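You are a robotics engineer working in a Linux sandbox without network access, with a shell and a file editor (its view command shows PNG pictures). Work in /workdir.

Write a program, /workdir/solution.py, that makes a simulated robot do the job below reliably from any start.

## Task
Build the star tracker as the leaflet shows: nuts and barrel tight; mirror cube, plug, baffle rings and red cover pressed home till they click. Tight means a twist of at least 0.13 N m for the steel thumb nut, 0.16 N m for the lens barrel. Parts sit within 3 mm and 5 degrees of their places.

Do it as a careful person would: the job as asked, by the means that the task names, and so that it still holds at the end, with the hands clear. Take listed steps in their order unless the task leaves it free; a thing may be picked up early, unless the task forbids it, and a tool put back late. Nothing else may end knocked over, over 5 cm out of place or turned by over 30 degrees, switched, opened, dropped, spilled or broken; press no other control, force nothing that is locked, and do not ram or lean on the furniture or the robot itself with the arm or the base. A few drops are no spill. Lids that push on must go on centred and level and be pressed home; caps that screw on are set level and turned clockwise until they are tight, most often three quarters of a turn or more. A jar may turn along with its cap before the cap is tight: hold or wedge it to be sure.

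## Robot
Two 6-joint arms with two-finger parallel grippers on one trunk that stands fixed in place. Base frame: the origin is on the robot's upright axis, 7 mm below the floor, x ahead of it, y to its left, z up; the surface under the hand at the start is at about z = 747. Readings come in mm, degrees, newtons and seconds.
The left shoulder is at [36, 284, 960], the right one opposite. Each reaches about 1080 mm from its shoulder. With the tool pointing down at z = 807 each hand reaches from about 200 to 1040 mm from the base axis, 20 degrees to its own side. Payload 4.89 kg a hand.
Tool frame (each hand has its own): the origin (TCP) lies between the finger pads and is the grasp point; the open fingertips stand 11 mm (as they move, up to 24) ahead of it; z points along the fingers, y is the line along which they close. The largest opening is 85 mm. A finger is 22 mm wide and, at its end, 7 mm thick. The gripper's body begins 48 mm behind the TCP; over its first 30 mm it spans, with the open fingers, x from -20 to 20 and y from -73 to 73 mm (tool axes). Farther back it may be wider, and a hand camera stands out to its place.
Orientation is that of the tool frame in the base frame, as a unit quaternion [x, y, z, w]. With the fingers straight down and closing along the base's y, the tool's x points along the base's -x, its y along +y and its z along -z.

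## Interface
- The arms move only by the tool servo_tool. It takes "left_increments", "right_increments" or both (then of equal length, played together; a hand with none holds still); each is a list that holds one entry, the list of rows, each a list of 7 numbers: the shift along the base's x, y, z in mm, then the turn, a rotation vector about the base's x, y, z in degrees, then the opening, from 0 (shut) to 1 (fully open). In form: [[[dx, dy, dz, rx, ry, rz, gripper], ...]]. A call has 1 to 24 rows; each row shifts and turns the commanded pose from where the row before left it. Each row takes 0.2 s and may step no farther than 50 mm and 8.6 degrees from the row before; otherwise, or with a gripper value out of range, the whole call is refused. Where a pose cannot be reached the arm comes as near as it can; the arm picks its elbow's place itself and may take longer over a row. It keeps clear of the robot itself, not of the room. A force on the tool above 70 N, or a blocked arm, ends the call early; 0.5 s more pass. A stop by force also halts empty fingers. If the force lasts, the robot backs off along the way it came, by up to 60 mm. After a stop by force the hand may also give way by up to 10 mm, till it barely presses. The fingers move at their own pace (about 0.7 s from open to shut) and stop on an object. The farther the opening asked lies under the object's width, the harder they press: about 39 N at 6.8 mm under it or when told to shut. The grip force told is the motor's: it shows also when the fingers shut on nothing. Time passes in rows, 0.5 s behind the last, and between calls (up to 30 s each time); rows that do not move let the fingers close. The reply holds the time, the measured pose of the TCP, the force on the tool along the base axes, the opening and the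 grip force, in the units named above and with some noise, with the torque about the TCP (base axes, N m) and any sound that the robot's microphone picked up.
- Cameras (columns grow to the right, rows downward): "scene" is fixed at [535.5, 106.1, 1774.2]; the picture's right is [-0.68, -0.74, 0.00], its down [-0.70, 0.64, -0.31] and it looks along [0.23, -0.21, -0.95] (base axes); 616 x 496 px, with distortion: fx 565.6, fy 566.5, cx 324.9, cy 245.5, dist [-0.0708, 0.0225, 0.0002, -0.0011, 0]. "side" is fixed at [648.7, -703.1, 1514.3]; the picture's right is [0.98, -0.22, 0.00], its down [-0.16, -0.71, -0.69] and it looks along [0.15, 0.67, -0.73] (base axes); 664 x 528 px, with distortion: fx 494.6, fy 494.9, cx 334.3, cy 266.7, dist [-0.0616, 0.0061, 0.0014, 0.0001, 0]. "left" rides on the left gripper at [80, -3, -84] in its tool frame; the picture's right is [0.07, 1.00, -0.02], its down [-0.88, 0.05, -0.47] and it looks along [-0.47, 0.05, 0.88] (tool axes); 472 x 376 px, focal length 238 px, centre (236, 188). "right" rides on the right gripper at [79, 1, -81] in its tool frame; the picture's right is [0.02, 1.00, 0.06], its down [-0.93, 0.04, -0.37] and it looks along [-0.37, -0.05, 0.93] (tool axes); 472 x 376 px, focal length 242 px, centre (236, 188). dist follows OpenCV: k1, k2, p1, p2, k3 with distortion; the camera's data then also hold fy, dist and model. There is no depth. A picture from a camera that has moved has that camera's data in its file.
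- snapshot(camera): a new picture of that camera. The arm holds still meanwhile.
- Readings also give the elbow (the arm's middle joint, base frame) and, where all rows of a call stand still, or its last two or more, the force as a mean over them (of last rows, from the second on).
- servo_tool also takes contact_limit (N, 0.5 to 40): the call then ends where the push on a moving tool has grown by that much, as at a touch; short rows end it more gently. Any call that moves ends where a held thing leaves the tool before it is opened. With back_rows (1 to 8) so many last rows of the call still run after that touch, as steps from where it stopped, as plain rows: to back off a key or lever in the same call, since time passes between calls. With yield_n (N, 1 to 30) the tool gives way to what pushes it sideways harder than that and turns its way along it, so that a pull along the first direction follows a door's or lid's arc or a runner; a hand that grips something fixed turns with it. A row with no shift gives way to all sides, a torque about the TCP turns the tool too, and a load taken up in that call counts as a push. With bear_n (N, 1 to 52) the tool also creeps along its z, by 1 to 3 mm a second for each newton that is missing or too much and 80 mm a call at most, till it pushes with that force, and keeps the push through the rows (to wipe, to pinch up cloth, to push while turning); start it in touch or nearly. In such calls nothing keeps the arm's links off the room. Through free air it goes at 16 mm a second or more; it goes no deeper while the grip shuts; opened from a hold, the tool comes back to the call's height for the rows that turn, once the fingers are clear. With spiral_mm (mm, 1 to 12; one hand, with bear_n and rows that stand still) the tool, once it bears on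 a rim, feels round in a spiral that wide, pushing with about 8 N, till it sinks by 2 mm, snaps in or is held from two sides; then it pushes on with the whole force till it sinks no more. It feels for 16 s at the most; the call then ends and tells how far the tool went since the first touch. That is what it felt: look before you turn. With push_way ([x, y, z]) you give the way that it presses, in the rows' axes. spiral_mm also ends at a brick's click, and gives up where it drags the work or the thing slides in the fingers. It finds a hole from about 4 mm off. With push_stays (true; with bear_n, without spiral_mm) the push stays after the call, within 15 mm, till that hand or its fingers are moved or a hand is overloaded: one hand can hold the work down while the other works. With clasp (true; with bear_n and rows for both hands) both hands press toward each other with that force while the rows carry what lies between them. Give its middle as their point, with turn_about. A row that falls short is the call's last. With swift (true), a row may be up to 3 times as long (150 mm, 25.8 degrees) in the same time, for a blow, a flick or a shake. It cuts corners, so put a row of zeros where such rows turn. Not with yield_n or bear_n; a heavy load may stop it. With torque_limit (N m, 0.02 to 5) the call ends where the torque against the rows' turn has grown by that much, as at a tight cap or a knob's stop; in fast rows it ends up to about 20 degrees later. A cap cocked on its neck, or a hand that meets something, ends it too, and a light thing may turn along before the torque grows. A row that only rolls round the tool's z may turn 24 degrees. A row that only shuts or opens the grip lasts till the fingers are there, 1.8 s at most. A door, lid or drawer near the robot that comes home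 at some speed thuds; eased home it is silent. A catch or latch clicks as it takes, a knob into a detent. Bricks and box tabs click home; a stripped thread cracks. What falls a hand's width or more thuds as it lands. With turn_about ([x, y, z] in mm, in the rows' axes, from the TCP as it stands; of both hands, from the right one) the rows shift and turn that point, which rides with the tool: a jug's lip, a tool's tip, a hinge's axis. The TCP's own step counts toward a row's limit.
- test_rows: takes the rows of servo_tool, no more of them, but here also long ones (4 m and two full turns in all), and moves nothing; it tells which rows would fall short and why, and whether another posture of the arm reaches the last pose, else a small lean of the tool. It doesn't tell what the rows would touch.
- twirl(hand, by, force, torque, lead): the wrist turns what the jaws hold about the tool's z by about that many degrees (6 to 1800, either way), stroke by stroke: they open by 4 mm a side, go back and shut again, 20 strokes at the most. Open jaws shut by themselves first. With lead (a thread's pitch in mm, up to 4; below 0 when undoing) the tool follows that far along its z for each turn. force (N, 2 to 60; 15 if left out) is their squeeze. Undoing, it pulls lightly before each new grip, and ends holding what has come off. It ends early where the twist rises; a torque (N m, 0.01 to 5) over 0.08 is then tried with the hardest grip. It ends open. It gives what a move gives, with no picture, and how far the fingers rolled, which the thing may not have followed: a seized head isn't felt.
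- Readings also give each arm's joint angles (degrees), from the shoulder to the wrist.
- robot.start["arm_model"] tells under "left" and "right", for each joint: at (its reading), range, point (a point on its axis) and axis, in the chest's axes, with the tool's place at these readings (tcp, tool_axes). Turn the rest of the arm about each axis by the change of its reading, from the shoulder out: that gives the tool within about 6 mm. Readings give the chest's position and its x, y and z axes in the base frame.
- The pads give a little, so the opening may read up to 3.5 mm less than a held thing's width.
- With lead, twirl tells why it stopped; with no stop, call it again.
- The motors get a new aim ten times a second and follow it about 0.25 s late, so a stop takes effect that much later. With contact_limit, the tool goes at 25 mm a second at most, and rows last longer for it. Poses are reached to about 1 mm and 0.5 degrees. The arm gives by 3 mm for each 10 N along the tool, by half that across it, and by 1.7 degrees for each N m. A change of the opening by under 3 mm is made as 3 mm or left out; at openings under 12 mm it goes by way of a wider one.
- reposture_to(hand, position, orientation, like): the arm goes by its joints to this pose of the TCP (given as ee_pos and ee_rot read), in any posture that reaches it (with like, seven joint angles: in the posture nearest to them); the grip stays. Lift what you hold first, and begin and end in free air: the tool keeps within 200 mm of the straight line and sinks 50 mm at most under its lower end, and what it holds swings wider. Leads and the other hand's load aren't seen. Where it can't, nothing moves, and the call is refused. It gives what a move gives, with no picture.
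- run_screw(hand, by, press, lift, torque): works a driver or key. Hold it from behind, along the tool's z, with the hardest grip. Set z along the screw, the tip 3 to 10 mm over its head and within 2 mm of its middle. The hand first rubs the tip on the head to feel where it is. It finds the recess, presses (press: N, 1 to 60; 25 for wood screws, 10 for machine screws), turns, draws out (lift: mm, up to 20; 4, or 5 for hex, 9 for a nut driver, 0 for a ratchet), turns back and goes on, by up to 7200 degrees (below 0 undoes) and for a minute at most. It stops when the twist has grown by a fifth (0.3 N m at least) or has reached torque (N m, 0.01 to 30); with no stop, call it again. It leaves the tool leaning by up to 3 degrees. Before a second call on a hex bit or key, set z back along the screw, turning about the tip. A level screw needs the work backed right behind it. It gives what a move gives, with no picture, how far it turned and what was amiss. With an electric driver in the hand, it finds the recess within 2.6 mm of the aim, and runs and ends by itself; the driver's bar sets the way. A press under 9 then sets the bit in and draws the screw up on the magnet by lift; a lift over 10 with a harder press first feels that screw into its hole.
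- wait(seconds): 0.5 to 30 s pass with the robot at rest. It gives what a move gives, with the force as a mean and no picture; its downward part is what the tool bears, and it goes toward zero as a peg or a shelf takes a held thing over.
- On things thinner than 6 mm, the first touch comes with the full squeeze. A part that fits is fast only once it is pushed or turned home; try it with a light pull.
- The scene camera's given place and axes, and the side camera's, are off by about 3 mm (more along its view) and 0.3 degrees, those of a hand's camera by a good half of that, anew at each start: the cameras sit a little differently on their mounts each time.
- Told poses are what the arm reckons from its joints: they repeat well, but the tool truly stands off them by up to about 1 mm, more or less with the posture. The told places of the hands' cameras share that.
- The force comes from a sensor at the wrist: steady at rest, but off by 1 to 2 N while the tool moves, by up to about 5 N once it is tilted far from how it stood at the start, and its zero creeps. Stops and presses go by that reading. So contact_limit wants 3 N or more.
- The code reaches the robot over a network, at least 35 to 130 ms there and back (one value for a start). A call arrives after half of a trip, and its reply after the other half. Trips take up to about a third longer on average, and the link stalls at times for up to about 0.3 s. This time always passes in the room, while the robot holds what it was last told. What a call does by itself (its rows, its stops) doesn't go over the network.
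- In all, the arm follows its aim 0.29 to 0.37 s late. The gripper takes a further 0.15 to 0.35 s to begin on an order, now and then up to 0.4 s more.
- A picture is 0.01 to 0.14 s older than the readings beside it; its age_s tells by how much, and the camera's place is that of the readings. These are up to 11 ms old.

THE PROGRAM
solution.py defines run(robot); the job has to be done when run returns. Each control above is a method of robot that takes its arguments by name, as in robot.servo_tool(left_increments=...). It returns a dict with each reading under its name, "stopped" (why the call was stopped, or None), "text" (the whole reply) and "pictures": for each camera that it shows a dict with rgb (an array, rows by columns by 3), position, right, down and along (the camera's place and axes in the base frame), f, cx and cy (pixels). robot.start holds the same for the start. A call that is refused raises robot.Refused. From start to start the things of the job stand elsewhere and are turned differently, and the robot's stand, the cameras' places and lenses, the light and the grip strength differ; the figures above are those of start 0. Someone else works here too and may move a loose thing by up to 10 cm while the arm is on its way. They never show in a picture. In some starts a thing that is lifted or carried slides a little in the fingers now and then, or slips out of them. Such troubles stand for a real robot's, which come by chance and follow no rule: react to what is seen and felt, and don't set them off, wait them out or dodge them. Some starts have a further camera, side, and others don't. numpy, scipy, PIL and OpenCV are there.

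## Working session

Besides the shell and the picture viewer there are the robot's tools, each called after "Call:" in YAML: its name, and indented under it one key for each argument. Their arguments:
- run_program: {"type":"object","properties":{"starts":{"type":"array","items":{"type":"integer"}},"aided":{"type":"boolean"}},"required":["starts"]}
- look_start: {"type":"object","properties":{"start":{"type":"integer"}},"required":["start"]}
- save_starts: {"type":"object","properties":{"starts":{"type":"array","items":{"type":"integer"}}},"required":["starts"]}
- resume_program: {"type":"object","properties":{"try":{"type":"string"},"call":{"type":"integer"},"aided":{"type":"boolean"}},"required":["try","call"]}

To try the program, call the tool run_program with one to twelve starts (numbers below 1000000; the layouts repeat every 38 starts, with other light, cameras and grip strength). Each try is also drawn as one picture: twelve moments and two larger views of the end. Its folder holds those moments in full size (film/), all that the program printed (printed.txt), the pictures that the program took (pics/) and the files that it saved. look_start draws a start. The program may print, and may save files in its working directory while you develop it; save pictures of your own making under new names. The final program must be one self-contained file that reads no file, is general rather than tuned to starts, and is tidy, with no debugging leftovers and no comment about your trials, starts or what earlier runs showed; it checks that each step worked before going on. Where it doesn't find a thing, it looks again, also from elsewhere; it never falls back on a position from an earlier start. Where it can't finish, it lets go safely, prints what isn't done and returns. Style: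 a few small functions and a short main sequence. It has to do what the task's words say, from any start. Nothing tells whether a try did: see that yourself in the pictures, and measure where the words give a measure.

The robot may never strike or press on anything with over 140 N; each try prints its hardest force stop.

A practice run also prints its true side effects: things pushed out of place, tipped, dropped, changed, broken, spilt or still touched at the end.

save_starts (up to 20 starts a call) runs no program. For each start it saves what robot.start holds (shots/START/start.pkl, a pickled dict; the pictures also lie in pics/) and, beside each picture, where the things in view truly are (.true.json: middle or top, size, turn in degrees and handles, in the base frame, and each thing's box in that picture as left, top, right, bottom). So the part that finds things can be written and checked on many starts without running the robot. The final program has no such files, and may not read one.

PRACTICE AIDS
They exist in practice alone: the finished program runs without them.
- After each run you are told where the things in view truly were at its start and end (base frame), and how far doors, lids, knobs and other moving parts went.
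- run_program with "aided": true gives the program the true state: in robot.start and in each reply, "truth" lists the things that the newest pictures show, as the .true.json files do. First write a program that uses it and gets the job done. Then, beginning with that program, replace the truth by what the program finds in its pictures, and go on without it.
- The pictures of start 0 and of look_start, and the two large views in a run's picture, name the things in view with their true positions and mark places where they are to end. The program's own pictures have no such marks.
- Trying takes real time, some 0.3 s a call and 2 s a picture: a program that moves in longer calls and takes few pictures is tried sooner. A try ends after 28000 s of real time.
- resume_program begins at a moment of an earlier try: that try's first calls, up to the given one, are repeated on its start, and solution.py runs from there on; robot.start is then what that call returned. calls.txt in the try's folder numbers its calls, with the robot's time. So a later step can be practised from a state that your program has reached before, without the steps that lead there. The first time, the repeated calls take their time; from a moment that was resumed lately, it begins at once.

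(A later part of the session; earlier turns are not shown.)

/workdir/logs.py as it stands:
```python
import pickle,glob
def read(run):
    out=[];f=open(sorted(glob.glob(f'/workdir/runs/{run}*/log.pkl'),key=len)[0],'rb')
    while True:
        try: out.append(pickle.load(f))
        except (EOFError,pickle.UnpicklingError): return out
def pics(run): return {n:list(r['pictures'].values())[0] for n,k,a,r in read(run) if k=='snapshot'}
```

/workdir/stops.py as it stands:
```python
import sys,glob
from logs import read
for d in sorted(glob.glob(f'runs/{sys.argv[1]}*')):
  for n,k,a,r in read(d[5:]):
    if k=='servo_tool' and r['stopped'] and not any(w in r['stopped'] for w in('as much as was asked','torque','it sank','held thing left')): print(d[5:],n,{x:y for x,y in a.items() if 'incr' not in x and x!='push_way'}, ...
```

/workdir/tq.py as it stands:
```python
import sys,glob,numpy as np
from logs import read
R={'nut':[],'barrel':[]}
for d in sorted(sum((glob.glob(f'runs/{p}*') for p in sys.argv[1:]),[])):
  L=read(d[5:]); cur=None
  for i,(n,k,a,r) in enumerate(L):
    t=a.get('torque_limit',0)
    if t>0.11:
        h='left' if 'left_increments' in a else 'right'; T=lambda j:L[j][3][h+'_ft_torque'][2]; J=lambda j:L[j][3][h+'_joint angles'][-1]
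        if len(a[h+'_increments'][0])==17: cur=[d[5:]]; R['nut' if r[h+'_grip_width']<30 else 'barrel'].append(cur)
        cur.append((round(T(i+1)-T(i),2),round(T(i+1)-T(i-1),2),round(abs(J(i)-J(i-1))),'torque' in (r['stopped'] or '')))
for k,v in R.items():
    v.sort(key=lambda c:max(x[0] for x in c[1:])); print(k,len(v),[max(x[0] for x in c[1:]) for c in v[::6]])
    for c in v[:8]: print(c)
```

Call:
run_program:
  starts: [138,139,140,141,142,143,144,145,146,147,148,149]

```text
start 138: the program ran to its end; ended at 1021 s after 518 calls; force stops 0; side effects: none; picture: runs/026_start138/film.png
truly, at the start (base frame, mm): tracker housing middle [873.0, -204.0, 777.0], turned 147.0 degrees; detector board middle [867.0, -23.0, 757.0], turned -11.0 degrees; lens mount middle [953.0, 124.0, 759.0], turned -130.0 degrees; purple lens cell middle [840.0, 68.0, 758.0], turned -157.0 degrees; green lens cell middle [786.0, 64.0, 758.0], turned 96.0 degrees; blue lens cell middle [923.0, 204.0, 758.0], turned -13.0 degrees; red lens cell middle [867.0, 134.0, 758.0], turned 2.0 degrees; steel thumb nut middle [728.0, 118.0, 759.0], turned 59.0 degrees; steel thumb nut middle [769.0, 130.0, 759.0], turned -43.0 degrees; lens barrel middle [694.0, -348.0, 779.0], turned 116.0 degrees; smallest baffle ring middle [840.0, -530.0, 760.0], turned -19.0 degrees; small baffle ring middle [831.0, -331.0, 760.0], turned -3.0 degrees; large baffle ring middle [703.0, -536.0, 760.0], turned -90.0 degrees; largest baffle ring middle [697.0, -447.0, 760.0], turned 19.0 degrees; baffle cover middle [826.0, -457.0, 758.0], turned 58.0 degrees; mirror cube middle [794.0, 166.0, 759.0], turned 72.0 degrees
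truly, at the end (base frame, mm): tracker housing middle [718.0, -83.0, 777.0], turned 172.0 degrees; detector board middle [718.0, -83.0, 785.0], turned -8.0 degrees; lens mount middle [717.0, -83.0, 793.0], turned 171.0 degrees; purple lens cell middle [718.0, -83.0, 805.0], turned -149.0 degrees; green lens cell middle [718.0, -83.0, 815.0], turned 102.0 degrees; blue lens cell middle [718.0, -82.0, 825.0], turned -67.0 degrees; red lens cell middle [718.0, -82.0, 836.0], turned 8.0 degrees; steel thumb nut middle [683.0, -78.0, 803.0], turned -19.0 degrees; steel thumb nut middle [753.0, -88.0, 803.0], turned -141.0 degrees; lens barrel middle [717.0, -83.0, 824.0], turned -29.0 degrees; smallest baffle ring middle [718.0, -83.0, 858.0], turned -15.0 degrees; small baffle ring middle [718.0, -83.0, 873.0], turned 64.0 degrees; large baffle ring middle [718.0, -83.0, 887.0], turned -23.0 degrees; largest baffle ring middle [718.0, -83.0, 902.0], turned 25.0 degrees; baffle cover middle [718.0, -83.0, 915.0], turned 64.0 degrees; mirror cube middle [780.0, -92.0, 783.0], turned 81.0 degrees
The star tracker is built. |

start 139: the program ran to its end; ended at 1023 s after 534 calls; force stops 0; side effects: none; picture: runs/026_start139/film.png
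truly, at the start (base frame, mm): tracker housing middle [721.0, 66.0, 781.0], turned -75.0 degrees; detector board middle [856.0, 271.0, 760.0], turned -49.0 degrees; lens mount middle [841.0, 364.0, 763.0], turned -47.0 degrees; purple lens cell middle [767.0, 276.0, 761.0], turned 123.0 degrees; green lens cell middle [802.0, 219.0, 761.0], turned -29.0 degrees; blue lens cell middle [761.0, 430.0, 761.0], turned 96.0 degrees; red lens cell middle [751.0, 341.0, 761.0], turned -115.0 degrees; steel thumb nut middle [705.0, 327.0, 763.0], turned 103.0 degrees; steel thumb nut middle [681.0, 286.0, 763.0], turned 44.0 degrees; lens barrel middle [753.0, -112.0, 783.0], turned 101.0 degrees; smallest baffle ring middle [874.0, -326.0, 764.0], turned 134.0 degrees; small baffle ring middle [753.0, -207.0, 764.0], turned 131.0 degrees; large baffle ring middle [749.0, -287.0, 764.0], turned 155.0 degrees; largest baffle ring middle [860.0, -249.0, 764.0], turned -34.0 degrees; baffle cover middle [875.0, -145.0, 761.0], turned -130.0 degrees; mirror cube middle [688.0, 208.0, 762.0], turned -170.0 degrees
truly, at the end (base frame, mm): tracker housing middle [740.0, 7.0, 781.0], turned 175.0 degrees; detector board middle [740.0, 7.0, 789.0], turned -5.0 degrees; lens mount middle [740.0, 6.0, 796.0], turned -5.0 degrees; purple lens cell middle [740.0, 6.0, 808.0], turned 118.0 degrees; green lens cell middle [740.0, 6.0, 819.0], turned 40.0 degrees; blue lens cell middle [740.0, 6.0, 829.0], turned 108.0 degrees; red lens cell middle [739.0, 6.0, 839.0], turned -120.0 degrees; steel thumb nut middle [775.0, 4.0, 807.0], turned 102.0 degrees; steel thumb nut middle [705.0, 10.0, 807.0], turned 40.0 degrees; lens barrel middle [740.0, 6.0, 827.0], turned -128.0 degrees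; smallest baffle ring middle [740.0, 6.0, 861.0], turned 125.0 degrees; small baffle ring middle [740.0, 6.0, 876.0], turned 124.0 degrees; large baffle ring middle [740.0, 6.0, 891.0], turned 149.0 degrees; largest baffle ring middle [740.0, 6.0, 906.0], turned -39.0 degrees; baffle cover middle [740.0, 6.0, 918.0], turned 165.0 degrees; mirror cube middle [803.0, 2.0, 786.0], turned 175.0 degrees
left  row 8 (left hand): the held thing left the tool | The star tracker is built. |

start 140: the program ran to its end; ended at 1051 s after 541 calls; force stops 0; side effects: none; picture: runs/026_start140/film.png
truly, at the start (base frame, mm): tracker housing middle [720.0, 166.0, 769.0], turned -166.0 degrees; detector board middle [905.0, 346.0, 749.0], turned 88.0 degrees; lens mount middle [847.0, 482.0, 751.0], turned 102.0 degrees; purple lens cell middle [823.0, 310.0, 749.0], turned 51.0 degrees; green lens cell middle [749.0, 429.0, 749.0], turned -142.0 degrees; blue lens cell middle [797.0, 405.0, 749.0], turned 119.0 degrees; red lens cell middle [753.0, 486.0, 749.0], turned 13.0 degrees; steel thumb nut middle [734.0, 305.0, 751.0], turned -84.0 degrees; steel thumb nut middle [724.0, 332.0, 751.0], turned -59.0 degrees; lens barrel middle [725.0, 22.0, 771.0], turned -18.0 degrees; smallest baffle ring middle [849.0, -202.0, 752.0], turned -145.0 degrees; small baffle ring middle [845.0, -115.0, 752.0], turned 107.0 degrees; large baffle ring middle [723.0, -72.0, 752.0], turned -73.0 degrees; largest baffle ring middle [699.0, -189.0, 752.0], turned -23.0 degrees; baffle cover middle [851.0, 1.0, 749.0], turned -171.0 degrees; mirror cube middle [684.0, 393.0, 750.0], turned 170.0 degrees
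truly, at the end (base frame, mm): tracker housing middle [682.0, 144.0, 769.0], turned 176.0 degrees; detector board middle [682.0, 144.0, 778.0], turned 176.0 degrees; lens mount middle [682.0, 145.0, 785.0], turned -4.0 degrees; purple lens cell middle [682.0, 144.0, 798.0], turned 107.0 degrees; green lens cell middle [682.0, 145.0, 808.0], turned -145.0 degrees; blue lens cell middle [682.0, 145.0, 819.0], turned 115.0 degrees; red lens cell middle [683.0, 145.0, 829.0], turned -9.0 degrees; steel thumb nut middle [718.0, 141.0, 796.0], turned -175.0 degrees; steel thumb nut middle [646.0, 147.0, 796.0], turned -108.0 degrees; lens barrel middle [682.0, 145.0, 817.0], turned 178.0 degrees; smallest baffle ring middle [682.0, 145.0, 852.0], turned 150.0 degrees; small baffle ring middle [682.0, 145.0, 867.0], turned 102.0 degrees; large baffle ring middle [682.0, 145.0, 883.0], turned -92.0 degrees; largest baffle ring middle [682.0, 145.0, 898.0], turned -28.0 degrees; baffle cover middle [682.0, 145.0, 911.0], turned 114.0 degrees; mirror cube middle [747.0, 139.0, 775.0], turned 175.0 degrees
left  row 7 (left hand): the held thing left the tool | The star tracker is built. |

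start 141: the program ran to its end; ended at 1105 s after 565 calls; force stops 0; side effects: none; picture: runs/026_start141/film.png
truly, at the start (base frame, mm): tracker housing middle [885.0, -30.0, 772.0], turned -172.0 degrees; detector board middle [934.0, 140.0, 752.0], turned 67.0 degrees; lens mount middle [947.0, 247.0, 754.0], turned -95.0 degrees; purple lens cell middle [856.0, 127.0, 753.0], turned -112.0 degrees; green lens cell middle [860.0, 180.0, 753.0], turned 101.0 degrees; blue lens cell middle [848.0, 306.0, 753.0], turned -177.0 degrees; red lens cell middle [836.0, 259.0, 753.0], turned 108.0 degrees; steel thumb nut middle [770.0, 130.0, 754.0], turned -45.0 degrees; steel thumb nut middle [770.0, 232.0, 754.0], turned -77.0 degrees; lens barrel middle [807.0, -236.0, 774.0], turned -102.0 degrees; smallest baffle ring middle [819.0, -302.0, 755.0], turned 129.0 degrees; small baffle ring middle [944.0, -395.0, 755.0], turned -10.0 degrees; large baffle ring middle [917.0, -237.0, 755.0], turned -101.0 degrees; largest baffle ring middle [800.0, -390.0, 755.0], turned 101.0 degrees; baffle cover middle [940.0, -304.0, 753.0], turned 176.0 degrees; mirror cube middle [759.0, 199.0, 753.0], turned -53.0 degrees
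truly, at the end (base frame, mm): tracker housing middle [763.0, -11.0, 772.0], turned 175.0 degrees; detector board middle [763.0, -11.0, 780.0], turned -5.0 degrees; lens mount middle [764.0, -11.0, 787.0], turned -5.0 degrees; purple lens cell middle [764.0, -11.0, 799.0], turned -175.0 degrees; green lens cell middle [763.0, -12.0, 809.0], turned 97.0 degrees; blue lens cell middle [763.0, -12.0, 820.0], turned 149.0 degrees; red lens cell middle [763.0, -12.0, 830.0], turned 104.0 degrees; steel thumb nut middle [799.0, -14.0, 798.0], turned -160.0 degrees; steel thumb nut middle [728.0, -8.0, 798.0], turned -117.0 degrees; lens barrel middle [764.0, -11.0, 818.0], turned 163.0 degrees; smallest baffle ring middle [764.0, -11.0, 852.0], turned 124.0 degrees; small baffle ring middle [764.0, -11.0, 867.0], turned 14.0 degrees; large baffle ring middle [764.0, -11.0, 882.0], turned -107.0 degrees; largest baffle ring middle [764.0, -11.0, 897.0], turned 96.0 degrees; baffle cover middle [764.0, -11.0, 909.0], turned 171.0 degrees; mirror cube middle [826.0, -16.0, 777.0], turned -5.0 degrees
fingers met something beside the lens mount | mirror cube is not where it seemed to be | The star tracker is built. |

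start 142: the program ran to its end; ended at 1044 s after 521 calls; force stops 0; side effects: none; picture: runs/026_start142/film.png
truly, at the start (base frame, mm): tracker housing middle [887.0, -173.0, 779.0], turned 160.0 degrees; detector board middle [864.0, 47.0, 758.0], turned -134.0 degrees; lens mount middle [884.0, 203.0, 761.0], turned -114.0 degrees; purple lens cell middle [781.0, 58.0, 759.0], turned -162.0 degrees; green lens cell middle [790.0, 137.0, 759.0], turned -70.0 degrees; blue lens cell middle [822.0, 215.0, 759.0], turned 0.0 degrees; red lens cell middle [808.0, 294.0, 759.0], turned 35.0 degrees; steel thumb nut middle [706.0, 110.0, 761.0], turned 59.0 degrees; steel thumb nut middle [737.0, 132.0, 761.0], turned -82.0 degrees; lens barrel middle [702.0, -293.0, 781.0], turned 171.0 degrees; smallest baffle ring middle [802.0, -486.0, 762.0], turned -49.0 degrees; small baffle ring middle [711.0, -374.0, 762.0], turned -135.0 degrees; large baffle ring middle [807.0, -391.0, 762.0], turned -49.0 degrees; largest baffle ring middle [679.0, -469.0, 762.0], turned -174.0 degrees; baffle cover middle [783.0, -293.0, 759.0], turned -24.0 degrees; mirror cube middle [738.0, 226.0, 760.0], turned 0.0 degrees
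truly, at the end (base frame, mm): tracker housing middle [743.0, -50.0, 779.0], turned 179.0 degrees; detector board middle [743.0, -50.0, 788.0], turned -1.0 degrees; lens mount middle [744.0, -51.0, 795.0], turned 179.0 degrees; purple lens cell middle [743.0, -51.0, 808.0], turned 122.0 degrees; green lens cell middle [743.0, -51.0, 818.0], turned -70.0 degrees; blue lens cell middle [743.0, -51.0, 828.0], turned -1.0 degrees; red lens cell middle [744.0, -51.0, 839.0], turned -41.0 degrees; steel thumb nut middle [707.0, -50.0, 806.0], turned -27.0 degrees; lens barrel middle [744.0, -51.0, 827.0], turned 118.0 degrees; smallest baffle ring middle [744.0, -51.0, 861.0], turned -19.0 degrees; small baffle ring middle [744.0, -51.0, 877.0], turned -137.0 degrees; large baffle ring middle [744.0, -51.0, 892.0], turned -50.0 degrees; largest baffle ring middle [744.0, -51.0, 907.0], turned -161.0 degrees; baffle cover middle [744.0, -51.0, 920.0], turned -25.0 degrees; mirror cube middle [808.0, -51.0, 785.0], turned 0.0 degrees; shorting plug middle [721.0, -14.0, 770.0], turned 179.0 degrees
fingers missed the near thumb nut | The star tracker is built. |

start 143: the program ran to its end; ended at 1039 s after 510 calls; force stops 0; side effects: none; picture: runs/026_start143/film.png
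truly, at the start (base frame, mm): tracker housing middle [691.0, 61.0, 766.0], turned -131.0 degrees; detector board middle [862.0, 245.0, 745.0], turned 88.0 degrees; lens mount middle [880.0, 392.0, 748.0], turned -96.0 degrees; purple lens cell middle [790.0, 246.0, 746.0], turned 140.0 degrees; green lens cell middle [789.0, 437.0, 746.0], turned 76.0 degrees; blue lens cell middle [770.0, 314.0, 746.0], turned -82.0 degrees; red lens cell middle [807.0, 358.0, 746.0], turned -141.0 degrees; steel thumb nut middle [712.0, 276.0, 748.0], turned -169.0 degrees; steel thumb nut middle [690.0, 320.0, 748.0], turned 97.0 degrees; lens barrel middle [774.0, -81.0, 768.0], turned -28.0 degrees; smallest baffle ring middle [752.0, -153.0, 749.0], turned 158.0 degrees; small baffle ring middle [910.0, -103.0, 749.0], turned -91.0 degrees; large baffle ring middle [858.0, -181.0, 749.0], turned -63.0 degrees; largest baffle ring middle [716.0, -241.0, 749.0], turned 145.0 degrees; baffle cover middle [836.0, -272.0, 746.0], turned 48.0 degrees; mirror cube middle [715.0, 353.0, 747.0], turned 83.0 degrees
truly, at the end (base frame, mm): tracker housing middle [718.0, 58.0, 766.0], turned 171.0 degrees; detector board middle [718.0, 58.0, 774.0], turned -9.0 degrees; lens mount middle [718.0, 58.0, 782.0], turned -9.0 degrees; purple lens cell middle [718.0, 58.0, 794.0], turned 86.0 degrees; green lens cell middle [718.0, 58.0, 804.0], turned 7.0 degrees; blue lens cell middle [718.0, 58.0, 815.0], turned -91.0 degrees; red lens cell middle [718.0, 58.0, 825.0], turned -151.0 degrees; steel thumb nut middle [682.0, 64.0, 792.0], turned 63.0 degrees; steel thumb nut middle [753.0, 52.0, 792.0], turned -42.0 degrees; lens barrel middle [718.0, 58.0, 813.0], turned -47.0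 degrees; smallest baffle ring middle [718.0, 58.0, 847.0], turned 179.0 degrees; small baffle ring middle [718.0, 58.0, 862.0], turned -176.0 degrees; large baffle ring middle [718.0, 58.0, 878.0], turned -72.0 degrees; largest baffle ring middle [718.0, 58.0, 893.0], turned 90.0 degrees; baffle cover middle [718.0, 58.0, 905.0], turned 4.0 degrees; mirror cube middle [781.0, 48.0, 771.0], turned 80.0 degrees
fingers missed the detector board | The star tracker is built. |

start 144: the program ran to its end; ended at 1027 s after 525 calls; force stops 0; side effects: none; picture: runs/026_start144/film.png
truly, at the start (base frame, mm): tracker housing middle [730.0, -8.0, 772.0], turned -43.0 degrees; detector board middle [847.0, 180.0, 751.0], turned 57.0 degrees; lens mount middle [789.0, 290.0, 754.0], turned -79.0 degrees; purple lens cell middle [722.0, 332.0, 752.0], turned -170.0 degrees; green lens cell middle [723.0, 265.0, 752.0], turned -123.0 degrees; blue lens cell middle [778.0, 152.0, 752.0], turned -105.0 degrees; red lens cell middle [751.0, 212.0, 752.0], turned 108.0 degrees; steel thumb nut middle [684.0, 136.0, 753.0], turned 15.0 degrees; steel thumb nut middle [673.0, 167.0, 753.0], turned 96.0 degrees; lens barrel middle [736.0, -225.0, 774.0], turned 87.0 degrees; smallest baffle ring middle [757.0, -327.0, 755.0], turned -125.0 degrees; small baffle ring middle [902.0, -366.0, 755.0], turned 44.0 degrees; large baffle ring middle [776.0, -392.0, 755.0], turned -30.0 degrees; largest baffle ring middle [869.0, -292.0, 755.0], turned 30.0 degrees; baffle cover middle [885.0, -206.0, 752.0], turned 23.0 degrees; mirror cube middle [643.0, 256.0, 753.0], turned 11.0 degrees
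truly, at the end (base frame, mm): tracker housing middle [756.0, -4.0, 772.0], turned 180.0 degrees; detector board middle [756.0, -4.0, 781.0], turned 0.0 degrees; lens mount middle [756.0, -4.0, 789.0], turned 0.0 degrees; purple lens cell middle [756.0, -4.0, 802.0], turned -111.0 degrees; green lens cell middle [756.0, -4.0, 812.0], turned -124.0 degrees; blue lens cell middle [756.0, -4.0, 823.0], turned -45.0 degrees; red lens cell middle [756.0, -5.0, 834.0], turned 108.0 degrees; steel thumb nut middle [793.0, -4.0, 800.0], turned 2.0 degrees; steel thumb nut middle [718.0, -3.0, 800.0], turned 55.0 degrees; lens barrel middle [756.0, -4.0, 822.0], turned -105.0 degrees; smallest baffle ring middle [756.0, -4.0, 857.0], turned -126.0 degrees; small baffle ring middle [756.0, -4.0, 873.0], turned 42.0 degrees; large baffle ring middle [756.0, -4.0, 889.0], turned -31.0 degrees; largest baffle ring middle [756.0, -4.0, 904.0], turned 30.0 degrees; baffle cover middle [756.0, -4.0, 917.0], turned 23.0 degrees; mirror cube middle [822.0, -4.0, 778.0], turned 90.0 degrees
detector board is not where it seemed to be | The star tracker is built. |

start 145: the program ran to its end; ended at 1061 s after 538 calls; force stops 0; side effects: none; picture: runs/026_start145/film.png
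truly, at the start (base frame, mm): tracker housing middle [680.0, -241.0, 772.0], turned -37.0 degrees; detector board middle [937.0, -55.0, 750.0], turned 113.0 degrees; lens mount middle [937.0, 90.0, 753.0], turned -94.0 degrees; purple lens cell middle [864.0, 55.0, 751.0], turned -28.0 degrees; green lens cell middle [843.0, -16.0, 751.0], turned -77.0 degrees; blue lens cell middle [859.0, 105.0, 751.0], turned -96.0 degrees; red lens cell middle [842.0, -85.0, 751.0], turned -64.0 degrees; steel thumb nut middle [793.0, 40.0, 753.0], turned -153.0 degrees; steel thumb nut middle [773.0, -8.0, 753.0], turned 41.0 degrees; lens barrel middle [708.0, -451.0, 774.0], turned -14.0 degrees; smallest baffle ring middle [691.0, -538.0, 754.0], turned -26.0 degrees; small baffle ring middle [810.0, -500.0, 754.0], turned 22.0 degrees; large baffle ring middle [752.0, -668.0, 754.0], turned -161.0 degrees; largest baffle ring middle [782.0, -607.0, 754.0], turned -32.0 degrees; baffle cover middle [663.0, -621.0, 751.0], turned -179.0 degrees; mirror cube middle [763.0, -70.0, 752.0], turned 131.0 degrees
truly, at the end (base frame, mm): tracker housing middle [701.0, -188.0, 772.0], turned 166.0 degrees; detector board middle [701.0, -188.0, 781.0], turned -14.0 degrees; lens mount middle [701.0, -188.0, 788.0], turned -15.0 degrees; purple lens cell middle [701.0, -188.0, 801.0], turned 3.0 degrees; green lens cell middle [701.0, -188.0, 812.0], turned -77.0 degrees; blue lens cell middle [702.0, -188.0, 823.0], turned -95.0 degrees; red lens cell middle [702.0, -188.0, 834.0], turned -154.0 degrees; steel thumb nut middle [665.0, -179.0, 800.0], turned 62.0 degrees; steel thumb nut middle [737.0, -197.0, 800.0], turned -100.0 degrees; lens barrel middle [701.0, -188.0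, 821.0], turned -39.0 degrees; smallest baffle ring middle [701.0, -188.0, 857.0], turned -10.0 degrees; small baffle ring middle [701.0, -188.0, 873.0], turned -37.0 degrees; large baffle ring middle [701.0, -188.0, 889.0], turned 170.0 degrees; largest baffle ring middle [701.0, -188.0, 905.0], turned -31.0 degrees; baffle cover middle [701.0, -188.0, 917.0], turned -164.0 degrees; mirror cube middle [766.0, -204.0, 778.0], turned 76.0 degrees
The star tracker is built. |

start 146: the program ran to its end; ended at 969 s after 521 calls; force stops 0; side effects: none; picture: runs/026_start146/film.png
truly, at the start (base frame, mm): tracker housing middle [764.0, 127.0, 773.0], turned -147.0 degrees; detector board middle [887.0, 393.0, 752.0], turned -176.0 degrees; lens mount middle [818.0, 498.0, 755.0], turned -46.0 degrees; purple lens cell middle [782.0, 428.0, 753.0], turned 41.0 degrees; green lens cell middle [826.0, 371.0, 753.0], turned 38.0 degrees; blue lens cell middle [870.0, 324.0, 753.0], turned -84.0 degrees; red lens cell middle [750.0, 483.0, 753.0], turned 135.0 degrees; steel thumb nut middle [773.0, 287.0, 755.0], turned 72.0 degrees; steel thumb nut middle [786.0, 321.0, 755.0], turned 2.0 degrees; lens barrel middle [793.0, -84.0, 775.0], turned 81.0 degrees; smallest baffle ring middle [1000.0, -214.0, 756.0], turned 93.0 degrees; small baffle ring middle [834.0, -188.0, 756.0], turned 137.0 degrees; large baffle ring middle [899.0, -41.0, 756.0], turned -91.0 degrees; largest baffle ring middle [875.0, -254.0, 756.0], turned 38.0 degrees; baffle cover middle [944.0, -131.0, 753.0], turned 98.0 degrees; mirror cube middle [715.0, 373.0, 754.0], turned -128.0 degrees
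truly, at the end (base frame, mm): tracker housing middle [784.0, 38.0, 773.0], turned -166.0 degrees; detector board middle [784.0, 39.0, 781.0], turned -166.0 degrees; lens mount middle [784.0, 38.0, 788.0], turned 14.0 degrees; purple lens cell middle [784.0, 38.0, 801.0], turned 41.0 degrees; green lens cell middle [784.0, 37.0, 811.0], turned 37.0 degrees; blue lens cell middle [784.0, 38.0, 821.0], turned -24.0 degrees; red lens cell middle [784.0, 38.0, 832.0], turned 133.0 degrees; steel thumb nut middle [818.0, 47.0, 799.0], turned -89.0 degrees; steel thumb nut middle [749.0, 29.0, 799.0], turned -142.0 degrees; lens barrel middle [784.0, 38.0, 820.0], turned 139.0 degrees; smallest baffle ring middle [784.0, 38.0, 854.0], turned 108.0 degrees; small baffle ring middle [784.0, 38.0, 869.0], turned 137.0 degrees; large baffle ring middle [784.0, 38.0, 884.0], turned -91.0 degrees; largest baffle ring middle [784.0, 38.0, 899.0], turned 38.0 degrees; baffle cover middle [784.0, 38.0, 912.0], turned 97.0 degrees; mirror cube middle [846.0, 54.0, 778.0], turned -166.0 degrees
The star tracker is built. |

start 147: the program ran to its end; ended at 1004 s after 528 calls; force stops 0; side effects: none; picture: runs/026_start147/film.png
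truly, at the start (base frame, mm): tracker housing middle [827.0, 12.0, 766.0], turned -95.0 degrees; detector board middle [956.0, 223.0, 745.0], turned -174.0 degrees; lens mount middle [992.0, 368.0, 748.0], turned -123.0 degrees; purple lens cell middle [908.0, 262.0, 746.0], turned -74.0 degrees; green lens cell middle [914.0, 410.0, 746.0], turned 83.0 degrees; blue lens cell middle [875.0, 219.0, 746.0], turned -124.0 degrees; red lens cell middle [909.0, 347.0, 746.0], turned -167.0 degrees; steel thumb nut middle [824.0, 244.0, 747.0], turned -17.0 degrees; steel thumb nut middle [832.0, 303.0, 747.0], turned -54.0 degrees; lens barrel middle [746.0, -164.0, 768.0], turned -148.0 degrees; smallest baffle ring middle [869.0, -141.0, 749.0], turned -155.0 degrees; small baffle ring middle [877.0, -325.0, 749.0], turned 37.0 degrees; large baffle ring middle [752.0, -260.0, 749.0], turned -64.0 degrees; largest baffle ring middle [842.0, -247.0, 749.0], turned 128.0 degrees; baffle cover middle [761.0, -342.0, 746.0], turned 142.0 degrees; mirror cube middle [821.0, 359.0, 747.0], turned -3.0 degrees
truly, at the end (base frame, mm): tracker housing middle [767.0, -43.0, 766.0], turned 176.0 degrees; detector board middle [767.0, -44.0, 775.0], turned 176.0 degrees; lens mount middle [767.0, -44.0, 783.0], turned -4.0 degrees; purple lens cell middle [767.0, -44.0, 796.0], turned -78.0 degrees; green lens cell middle [768.0, -44.0, 806.0], turned 34.0 degrees; blue lens cell middle [768.0, -44.0, 817.0], turned -127.0 degrees; red lens cell middle [768.0, -44.0, 828.0], turned -171.0 degrees; steel thumb nut middle [730.0, -41.0, 794.0], turned -23.0 degrees; steel thumb nut middle [804.0, -46.0, 794.0], turned -61.0 degrees; lens barrel middle [767.0, -44.0,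 816.0], turned -167.0 degrees; smallest baffle ring middle [767.0, -44.0, 851.0], turned -158.0 degrees; small baffle ring middle [767.0, -44.0, 866.0], turned 32.0 degrees; large baffle ring middle [767.0, -44.0, 882.0], turned -68.0 degrees; largest baffle ring middle [767.0, -44.0, 898.0], turned 123.0 degrees; baffle cover middle [767.0, -44.0, 911.0], turned 137.0 degrees; mirror cube middle [833.0, -48.0, 772.0], turned 86.0 degrees
mirror cube did not go in | The star tracker is built. |

start 148: the program ran to its end; ended at 1031 s after 510 calls; force stops 0; side effects: none; picture: runs/026_start148/film.png
truly, at the start (base frame, mm): tracker housing middle [809.0, -34.0, 780.0], turned 150.0 degrees; detector board middle [819.0, 153.0, 760.0], turned -106.0 degrees; lens mount middle [866.0, 244.0, 763.0], turned -111.0 degrees; purple lens cell middle [764.0, 134.0, 761.0], turned 144.0 degrees; green lens cell middle [761.0, 209.0, 761.0], turned 177.0 degrees; blue lens cell middle [806.0, 303.0, 761.0], turned 31.0 degrees; red lens cell middle [785.0, 260.0, 761.0], turned -51.0 degrees; steel thumb nut middle [653.0, 161.0, 762.0], turned 104.0 degrees; steel thumb nut middle [685.0, 232.0, 762.0], turned -133.0 degrees; lens barrel middle [811.0, -238.0, 782.0], turned -161.0 degrees; smallest baffle ring middle [863.0, -429.0, 764.0], turned -70.0 degrees; small baffle ring middle [803.0, -343.0, 764.0], turned -137.0 degrees; large baffle ring middle [953.0, -299.0, 764.0], turned 110.0 degrees; largest baffle ring middle [749.0, -411.0, 764.0], turned -44.0 degrees; baffle cover middle [887.0, -351.0, 761.0], turned 1.0 degrees; mirror cube middle [699.0, 298.0, 762.0], turned -77.0 degrees
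truly, at the end (base frame, mm): tracker housing middle [761.0, -28.0, 780.0], turned 179.0 degrees; detector board middle [761.0, -28.0, 789.0], turned 179.0 degrees; lens mount middle [760.0, -27.0, 796.0], turned 179.0 degrees; purple lens cell middle [760.0, -28.0, 809.0], turned 98.0 degrees; green lens cell middle [761.0, -28.0, 819.0], turned -169.0 degrees; blue lens cell middle [761.0, -28.0, 829.0], turned -1.0 degrees; red lens cell middle [761.0, -28.0, 839.0], turned -52.0 degrees; steel thumb nut middle [725.0, -27.0, 807.0], turned 85.0 degrees; steel thumb nut middle [796.0, -29.0, 807.0], turned -157.0 degrees; lens barrel middle [760.0, -27.0, 828.0], turned 35.0 degrees; smallest baffle ring middle [760.0, -27.0, 862.0], turned -71.0 degrees; small baffle ring middle [760.0, -27.0, 877.0], turned -139.0 degrees; large baffle ring middle [760.0, -27.0, 892.0], turned 78.0 degrees; largest baffle ring middle [760.0, -27.0, 907.0], turned -75.0 degrees; baffle cover middle [760.0, -27.0, 919.0], turned 0.0 degrees; mirror cube middle [824.0, -29.0, 786.0], turned -91.0 degrees
The star tracker is built. |

start 149: the program ran to its end; ended at 1093 s after 561 calls; force stops 0; side effects: none; picture: runs/026_start149/film.png
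truly, at the start (base frame, mm): tracker housing middle [718.0, 206.0, 765.0], turned 156.0 degrees; detector board middle [802.0, 392.0, 744.0], turned 9.0 degrees; lens mount middle [811.0, 534.0, 747.0], turned -96.0 degrees; purple lens cell middle [727.0, 503.0, 745.0], turned 30.0 degrees; green lens cell middle [747.0, 555.0, 745.0], turned 6.0 degrees; blue lens cell middle [720.0, 441.0, 745.0], turned 63.0 degrees; red lens cell middle [736.0, 354.0, 745.0], turned -63.0 degrees; steel thumb nut middle [672.0, 340.0, 746.0], turned -21.0 degrees; steel thumb nut middle [662.0, 425.0, 746.0], turned 98.0 degrees; lens barrel middle [840.0, 32.0, 767.0], turned -165.0 degrees; smallest baffle ring middle [992.0, -151.0, 748.0], turned -6.0 degrees; small baffle ring middle [954.0, 77.0, 748.0], turned -128.0 degrees; large baffle ring middle [973.0, -57.0, 748.0], turned -179.0 degrees; largest baffle ring middle [856.0, -144.0, 748.0], turned -68.0 degrees; baffle cover middle [874.0, -27.0, 745.0], turned 2.0 degrees; mirror cube middle [645.0, 474.0, 746.0], turned 83.0 degrees
truly, at the end (base frame, mm): tracker housing middle [760.0, 157.0, 765.0], turned -168.0 degrees; detector board middle [760.0, 157.0, 774.0], turned 12.0 degrees; lens mount middle [760.0, 157.0, 781.0], turned -168.0 degrees; purple lens cell middle [760.0, 157.0, 794.0], turned 28.0 degrees; green lens cell middle [760.0, 157.0, 805.0], turned 3.0 degrees; blue lens cell middle [760.0, 157.0, 815.0], turned 60.0 degrees; red lens cell middle [760.0, 157.0, 826.0], turned -112.0 degrees; steel thumb nut middle [724.0, 149.0, 793.0], turned -39.0 degrees; steel thumb nut middle [796.0, 165.0, 793.0], turned 80.0 degrees; lens barrel middle [760.0, 157.0, 814.0], turned 17.0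 degrees; smallest baffle ring middle [760.0, 157.0, 849.0], turned 21.0 degrees; small baffle ring middle [760.0, 157.0, 865.0], turned -100.0 degrees; large baffle ring middle [760.0, 157.0, 880.0], turned -152.0 degrees; largest baffle ring middle [760.0, 157.0, 896.0], turned -40.0 degrees; baffle cover middle [760.0, 157.0, 909.0], turned 29.0 degrees; mirror cube middle [824.0, 171.0, 771.0], turned 102.0 degrees
The star tracker is built. |
```

```bash
cd /workdir; ls runs/026_start138; cat runs/026_start138/printed.txt | head; for d in runs/026*; do echo -n "$(basename $d) snaps $(grep HEARD $d/out.txt | grep -o snap | wc -l) other: $(grep HEARD $d/out.txt | grep -v "\['snap'\]$" | grep -v ' snap$' | tr '\n' ' ') dips $(grep -c '] dip' $d/out.txt) spirals $(grep -c spiral $d/out.txt)"; echo; done; python3 stops.py 026; python3 tq.py 026
```

```text
calls.txt
film
film.png
log.pkl
out.txt
pics
printed.txt
solution.py
state0.pkl
state167.pkl
state229.pkl
state252.pkl
state274.pkl
state294.pkl
state314.pkl
state334.pkl
state354.pkl
state37.pkl
state402.pkl
state428.pkl
state451.pkl
state473.pkl
state496.pkl
state517.pkl
state60.pkl
state93.pkl
The star tracker is built. | 
026_start138 snaps 7 other:  dips 16 spirals 2
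026_start139 snaps 7 other:  dips 17 spirals 3
026_start140 snaps 7 other:  dips 15 spirals 2
026_start141 snaps 7 other:  dips 15 spirals 0
026_start142 snaps 7 other:  dips 15 spirals 2
026_start143 snaps 7 other:  dips 15 spirals 0
026_start144 snaps 7 other:  dips 15 spirals 1
026_start145 snaps 7 other:  dips 15 spirals 0
026_start146 snaps 7 other:  dips 15 spirals 0
026_start147 snaps 7 other:  dips 16 spirals 3
026_start148 snaps 7 other:  dips 17 spirals 2
026_start149 snaps 7 other:  dips 15 spirals 1
nut 24 [0.12, 0.16, 0.18, 0.2]
['026_start139', (-0.16, -0.02, 50, False), (0.12, 0.0, 15, True), (0.12, -0.04, 10, True), (0.11, 0.0, 11, True), (0.06, -0.07, 4, True)]
['026_start141', (0.06, -0.01, 18, True), (0.05, 0.0, 14, True), (0.11, -0.03, 2, True), (0.04, 0.02, 15, True), (0.13, 0.01, 4, True)]
['026_start139', (0.13, -0.01, 43, True), (0.14, 0.0, 12, True), (0.11, -0.1, 7, True), (0.1, 0.0, 10, True), (0.12, -0.04, 2, True)]
['026_start138', (0.14, 0.02, 10, True), (0.16, -0.01, 17, True)]
['026_start140', (0.16, 0.0, 12, True), (0.14, 0.01, 2, True), (0.12, -0.01, 10, True), (0.16, -0.04, 9, True)]
['026_start146', (0.16, 0.0, 27, True), (0.13, 0.0, 14, True), (0.11, -0.05, 12, True), (0.13, 0.03, 8, True), (0.12, -0.03, 4, True)]
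['026_start149', (0.14, -0.08, 18, True), (0.14, -0.01, 15, True), (0.16, -0.03, 2, True)]
['026_start143', (0.17, -0.02, 16, True), (0.16, 0.04, 15, True)]
barrel 12 [0.22, 0.24]
['026_start147', (0.21, 0.02, 6, True), (0.22, -0.01, 2, True)]
['026_start146', (0.21, 0.01, 6, True), (0.23, 0.02, 2, True)]
['026_start138', (0.24, 0.02, 2, True), (0.23, -0.01, 1, True)]
['026_start141', (0.22, 0.01, 6, True), (0.24, -0.01, 2, True)]
['026_start143', (0.22, -0.01, 11, True), (0.24, 0.0, 1, True)]
['026_start144', (0.24, 0.0, 10, True), (0.24, -0.01, 1, True)]
['026_start145', (0.23, -0.01, 8, True), (0.24, 0.0, 1, True)]
['026_start149', (0.22, -0.01, 9, True), (0.24, -0.01, 1, True)]
```

```bash
cd /workdir && cat tq.py calls.py; grep -n "thumb nut\|roll" runs/026_start139/out.txt | cut -c1-190 | head -50
```

```text
import sys,glob,numpy as np
from logs import read
R={'nut':[],'barrel':[]}
for d in sorted(sum((glob.glob(f'runs/{p}*') for p in sys.argv[1:]),[])):
  L=read(d[5:]); cur=None
  for i,(n,k,a,r) in enumerate(L):
    t=a.get('torque_limit',0)
    if t>0.11:
        h='left' if 'left_increments' in a else 'right'; T=lambda j:L[j][3][h+'_ft_torque'][2]; J=lambda j:L[j][3][h+'_joint angles'][-1]
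        if len(a[h+'_increments'][0])==17: cur=[d[5:]]; R['nut' if r[h+'_grip_width']<30 else 'barrel'].append(cur)
        cur.append((round(T(i+1)-T(i),2),round(T(i+1)-T(i-1),2),round(abs(J(i)-J(i-1))),'torque' in (r['stopped'] or '')))
for k,v in R.items():
    v.sort(key=lambda c:max(x[0] for x in c[1:])); print(k,len(v),[max(x[0] for x in c[1:]) for c in v[::6]])
    for c in v[:8]: print(c)
"""calls.py run first last"""
import sys,numpy as np
from logs import read
np.set_printoptions(precision=1,suppress=True,linewidth=170)
L=read(sys.argv[1]); last={}
for n,k,a,r in L:
    h='right' if 'right_increments' in a and 'left_increments' not in a or a.get('hand')=='right' else 'left'
    if h+'_ee_pos' in r:
        p=np.array(r[h+'_ee_pos'])
        if int(sys.argv[2])<=n<=int(sys.argv[3]):
            rows=np.array(a.get(h+'_increments',[[[0]*7]])[0])
            print(n,r['clock'],h[0],k[:5],len(rows),'cmd',rows[:,:6].sum(0),'err',p-last.get(h,p)-rows[:,:3].sum(0),'at',p,'F',r[h+'_ft_force'],'Tz',r[h+'_ft_torque'][2],'w',r[h+'_grip_width'],*[f'{x[:4]}={y}' for x,y in a.items() if 'incre' not in x and x!='push_way'],(r['stopped'] or '')[:60],r.get('heard',''))
        for g in('left','right'): last[g]=np.array(r[g+'_ee_pos'])
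    elif int(sys.argv[2])<=n<=int(sys.argv[3]): print(n,k,r.get('heard',''))
14:[10 41s] survey    ->  {'detector board': '[859.8 270.  752.6]/130.9', 'lens mount': '[845.4 363.6 752.6]/132.0', 'far thumb nut': '[708.6 327.6 752.6]/0.0', 'near thumb nut': '[685.2 286
44:[82 218s] ===== far thumb nut 17:00:08 cpu 36
45:[82 218s] plan_grasp  far thumb nut  -> left c0.0 [708.6 327.6 789.3] [0. 0. 0.] o12 True 
46:[84 222s] spot  far thumb nut  [708.6 327.6 755. ] 15  -> 0.65 [704.6 326.4 755. ]/0.0 
47:[84 222s] spot  far thumb nut  [708.6 327.6 755. ] 15  -> 0.65 [704.6 326.4 755. ]/0.0 
48:[84 222s] plan_grasp  far thumb nut  -> left c0.0 [704.6 326.4 789.3] [ 0.  0. -0.] o12 True 
49:[88 228s] seize  far thumb nut [704.6 326.4 755. ]/0.0 left c0.0 [704.6 326.4 789.3] [ 0.  0. -0.] o12 True  -> l[704.8 326.5 789.2]w16.5 
55:[123 306s] roll l[776.    6.6 833.5]w16.5 -315 20 {'torque_limit': 0.1} -> stopped in row 8 (left hand): the torque grew by the amount asked; the commanded pose is now the measured one (-
56:[127 317s] roll l[776.1   6.7 833.5]w16.5 -50 3 {'torque_limit': 0.21} -> stopped in row 16 (left hand): the torque grew by the amount asked; the commanded pose is now the measured one (-
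57:[131 324s] roll l[776.2   6.7 833.5]w16.5 -30 2 {'torque_limit': 0.21} -> stopped in row 8 (left hand): the torque grew by the amount asked; the commanded pose is now the measured one (-0
58:[135 330s] roll l[776.1   6.8 833.5]w16.5 -30 2 {'torque_limit': 0.21} -> stopped in row 5 (left hand): the torque grew by the amount asked; the commanded pose is now the measured one (-0
59:[139 337s] roll l[776.1   6.8 833.6]w16.5 -30 2 {'torque_limit': 0.21} -> stopped in row 6 (left hand): the torque grew by the amount asked; the commanded pose is now the measured one (-0
60:[143 341s] roll l[776.    6.7 833.6]w16.5 -30 2 {'torque_limit': 0.15} -> stopped in row 3 (left hand): the torque grew by the amount asked; the commanded pose is now the measured one (-0
61:[148 349s] press_home  l[775.8   6.8 854.9]w16.5 far thumb nut  -> -0.87 
62:[148 349s] ===== near thumb nut 17:02:11 cpu 37
63:[148 349s] plan_grasp  near thumb nut  -> left c0.7 [681.4 285.7 789.3] [ 0.  0. -0.] o12 True 
64:[150 353s] spot  far thumb nut  [681.4 285.7 755. ] 15  -> 0.65 [681.1 285.8 755. ]/0.0 
65:[150 353s] plan_grasp  near thumb nut  -> left c0.0 [681.1 285.8 789.3] [ 0.  0. -0.] o12 True 
66:[154 359s] seize  near thumb nut [681.1 285.8 755. ]/-0.1 left c0.0 [681.1 285.8 789.3] [ 0.  0. -0.] o12 True  -> l[681.1 286.1 789.8]w16.7 
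72:[189 437s] roll l[705.4   7.9 832.4]w16.5 -315 20 {'torque_limit': 0.1} -> stopped in row 8 (left hand): the torque grew by the amount asked; the commanded pose is now the measured one (-
73:[193 447s] roll l[705.3   8.  832.4]w16.5 -50 3 {'torque_limit': 0.21} ->  (0.16, 40.5)
74:[197 454s] roll l[705.3   8.  832.4]w16.5 -30 2 {'torque_limit': 0.21} -> stopped in row 9 (left hand): the torque grew by the amount asked; the commanded pose is now the measured one (-0
75:[201 461s] roll l[705.2   8.1 832.5]w16.5 -30 2 {'torque_limit': 0.21} -> stopped in row 7 (left hand): the torque grew by the amount asked; the commanded pose is now the measured one (-0
76:[205 468s] roll l[705.2   8.2 832.5]w16.5 -30 2 {'torque_limit': 0.21} -> stopped in row 7 (left hand): the torque grew by the amount asked; the commanded pose is now the measured one (-0
77:[209 473s] roll l[705.1   8.2 832.6]w16.5 -30 2 {'torque_limit': 0.15} -> stopped in row 3 (left hand): the torque grew by the amount asked; the commanded pose is now the measured one (-0
78:[214 480s] press_home  l[705.    8.7 854.9]w16.5 near thumb nut  -> -0.67 
176:[401 805s] roll l[740.3   6.4 859.5]w41.6 -315 20 {'torque_limit': 0.1} -> stopped in row 13 (left hand): the torque grew by the amount asked; the commanded pose is now the measured one 
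177:[405 812s] roll l[739.4   6.7 859.8]w41.6 -50 3 {'torque_limit': 0.21} -> stopped in row 4 (left hand): the torque grew by the amount asked; the commanded pose is now the measured one (-
178:[409 816s] roll l[739.3   6.4 859.8]w41.6 -30 2 {'torque_limit': 0.21} -> stopped in row 3 (left hand): the torque grew by the amount asked; the commanded pose is now the measured one (-
```

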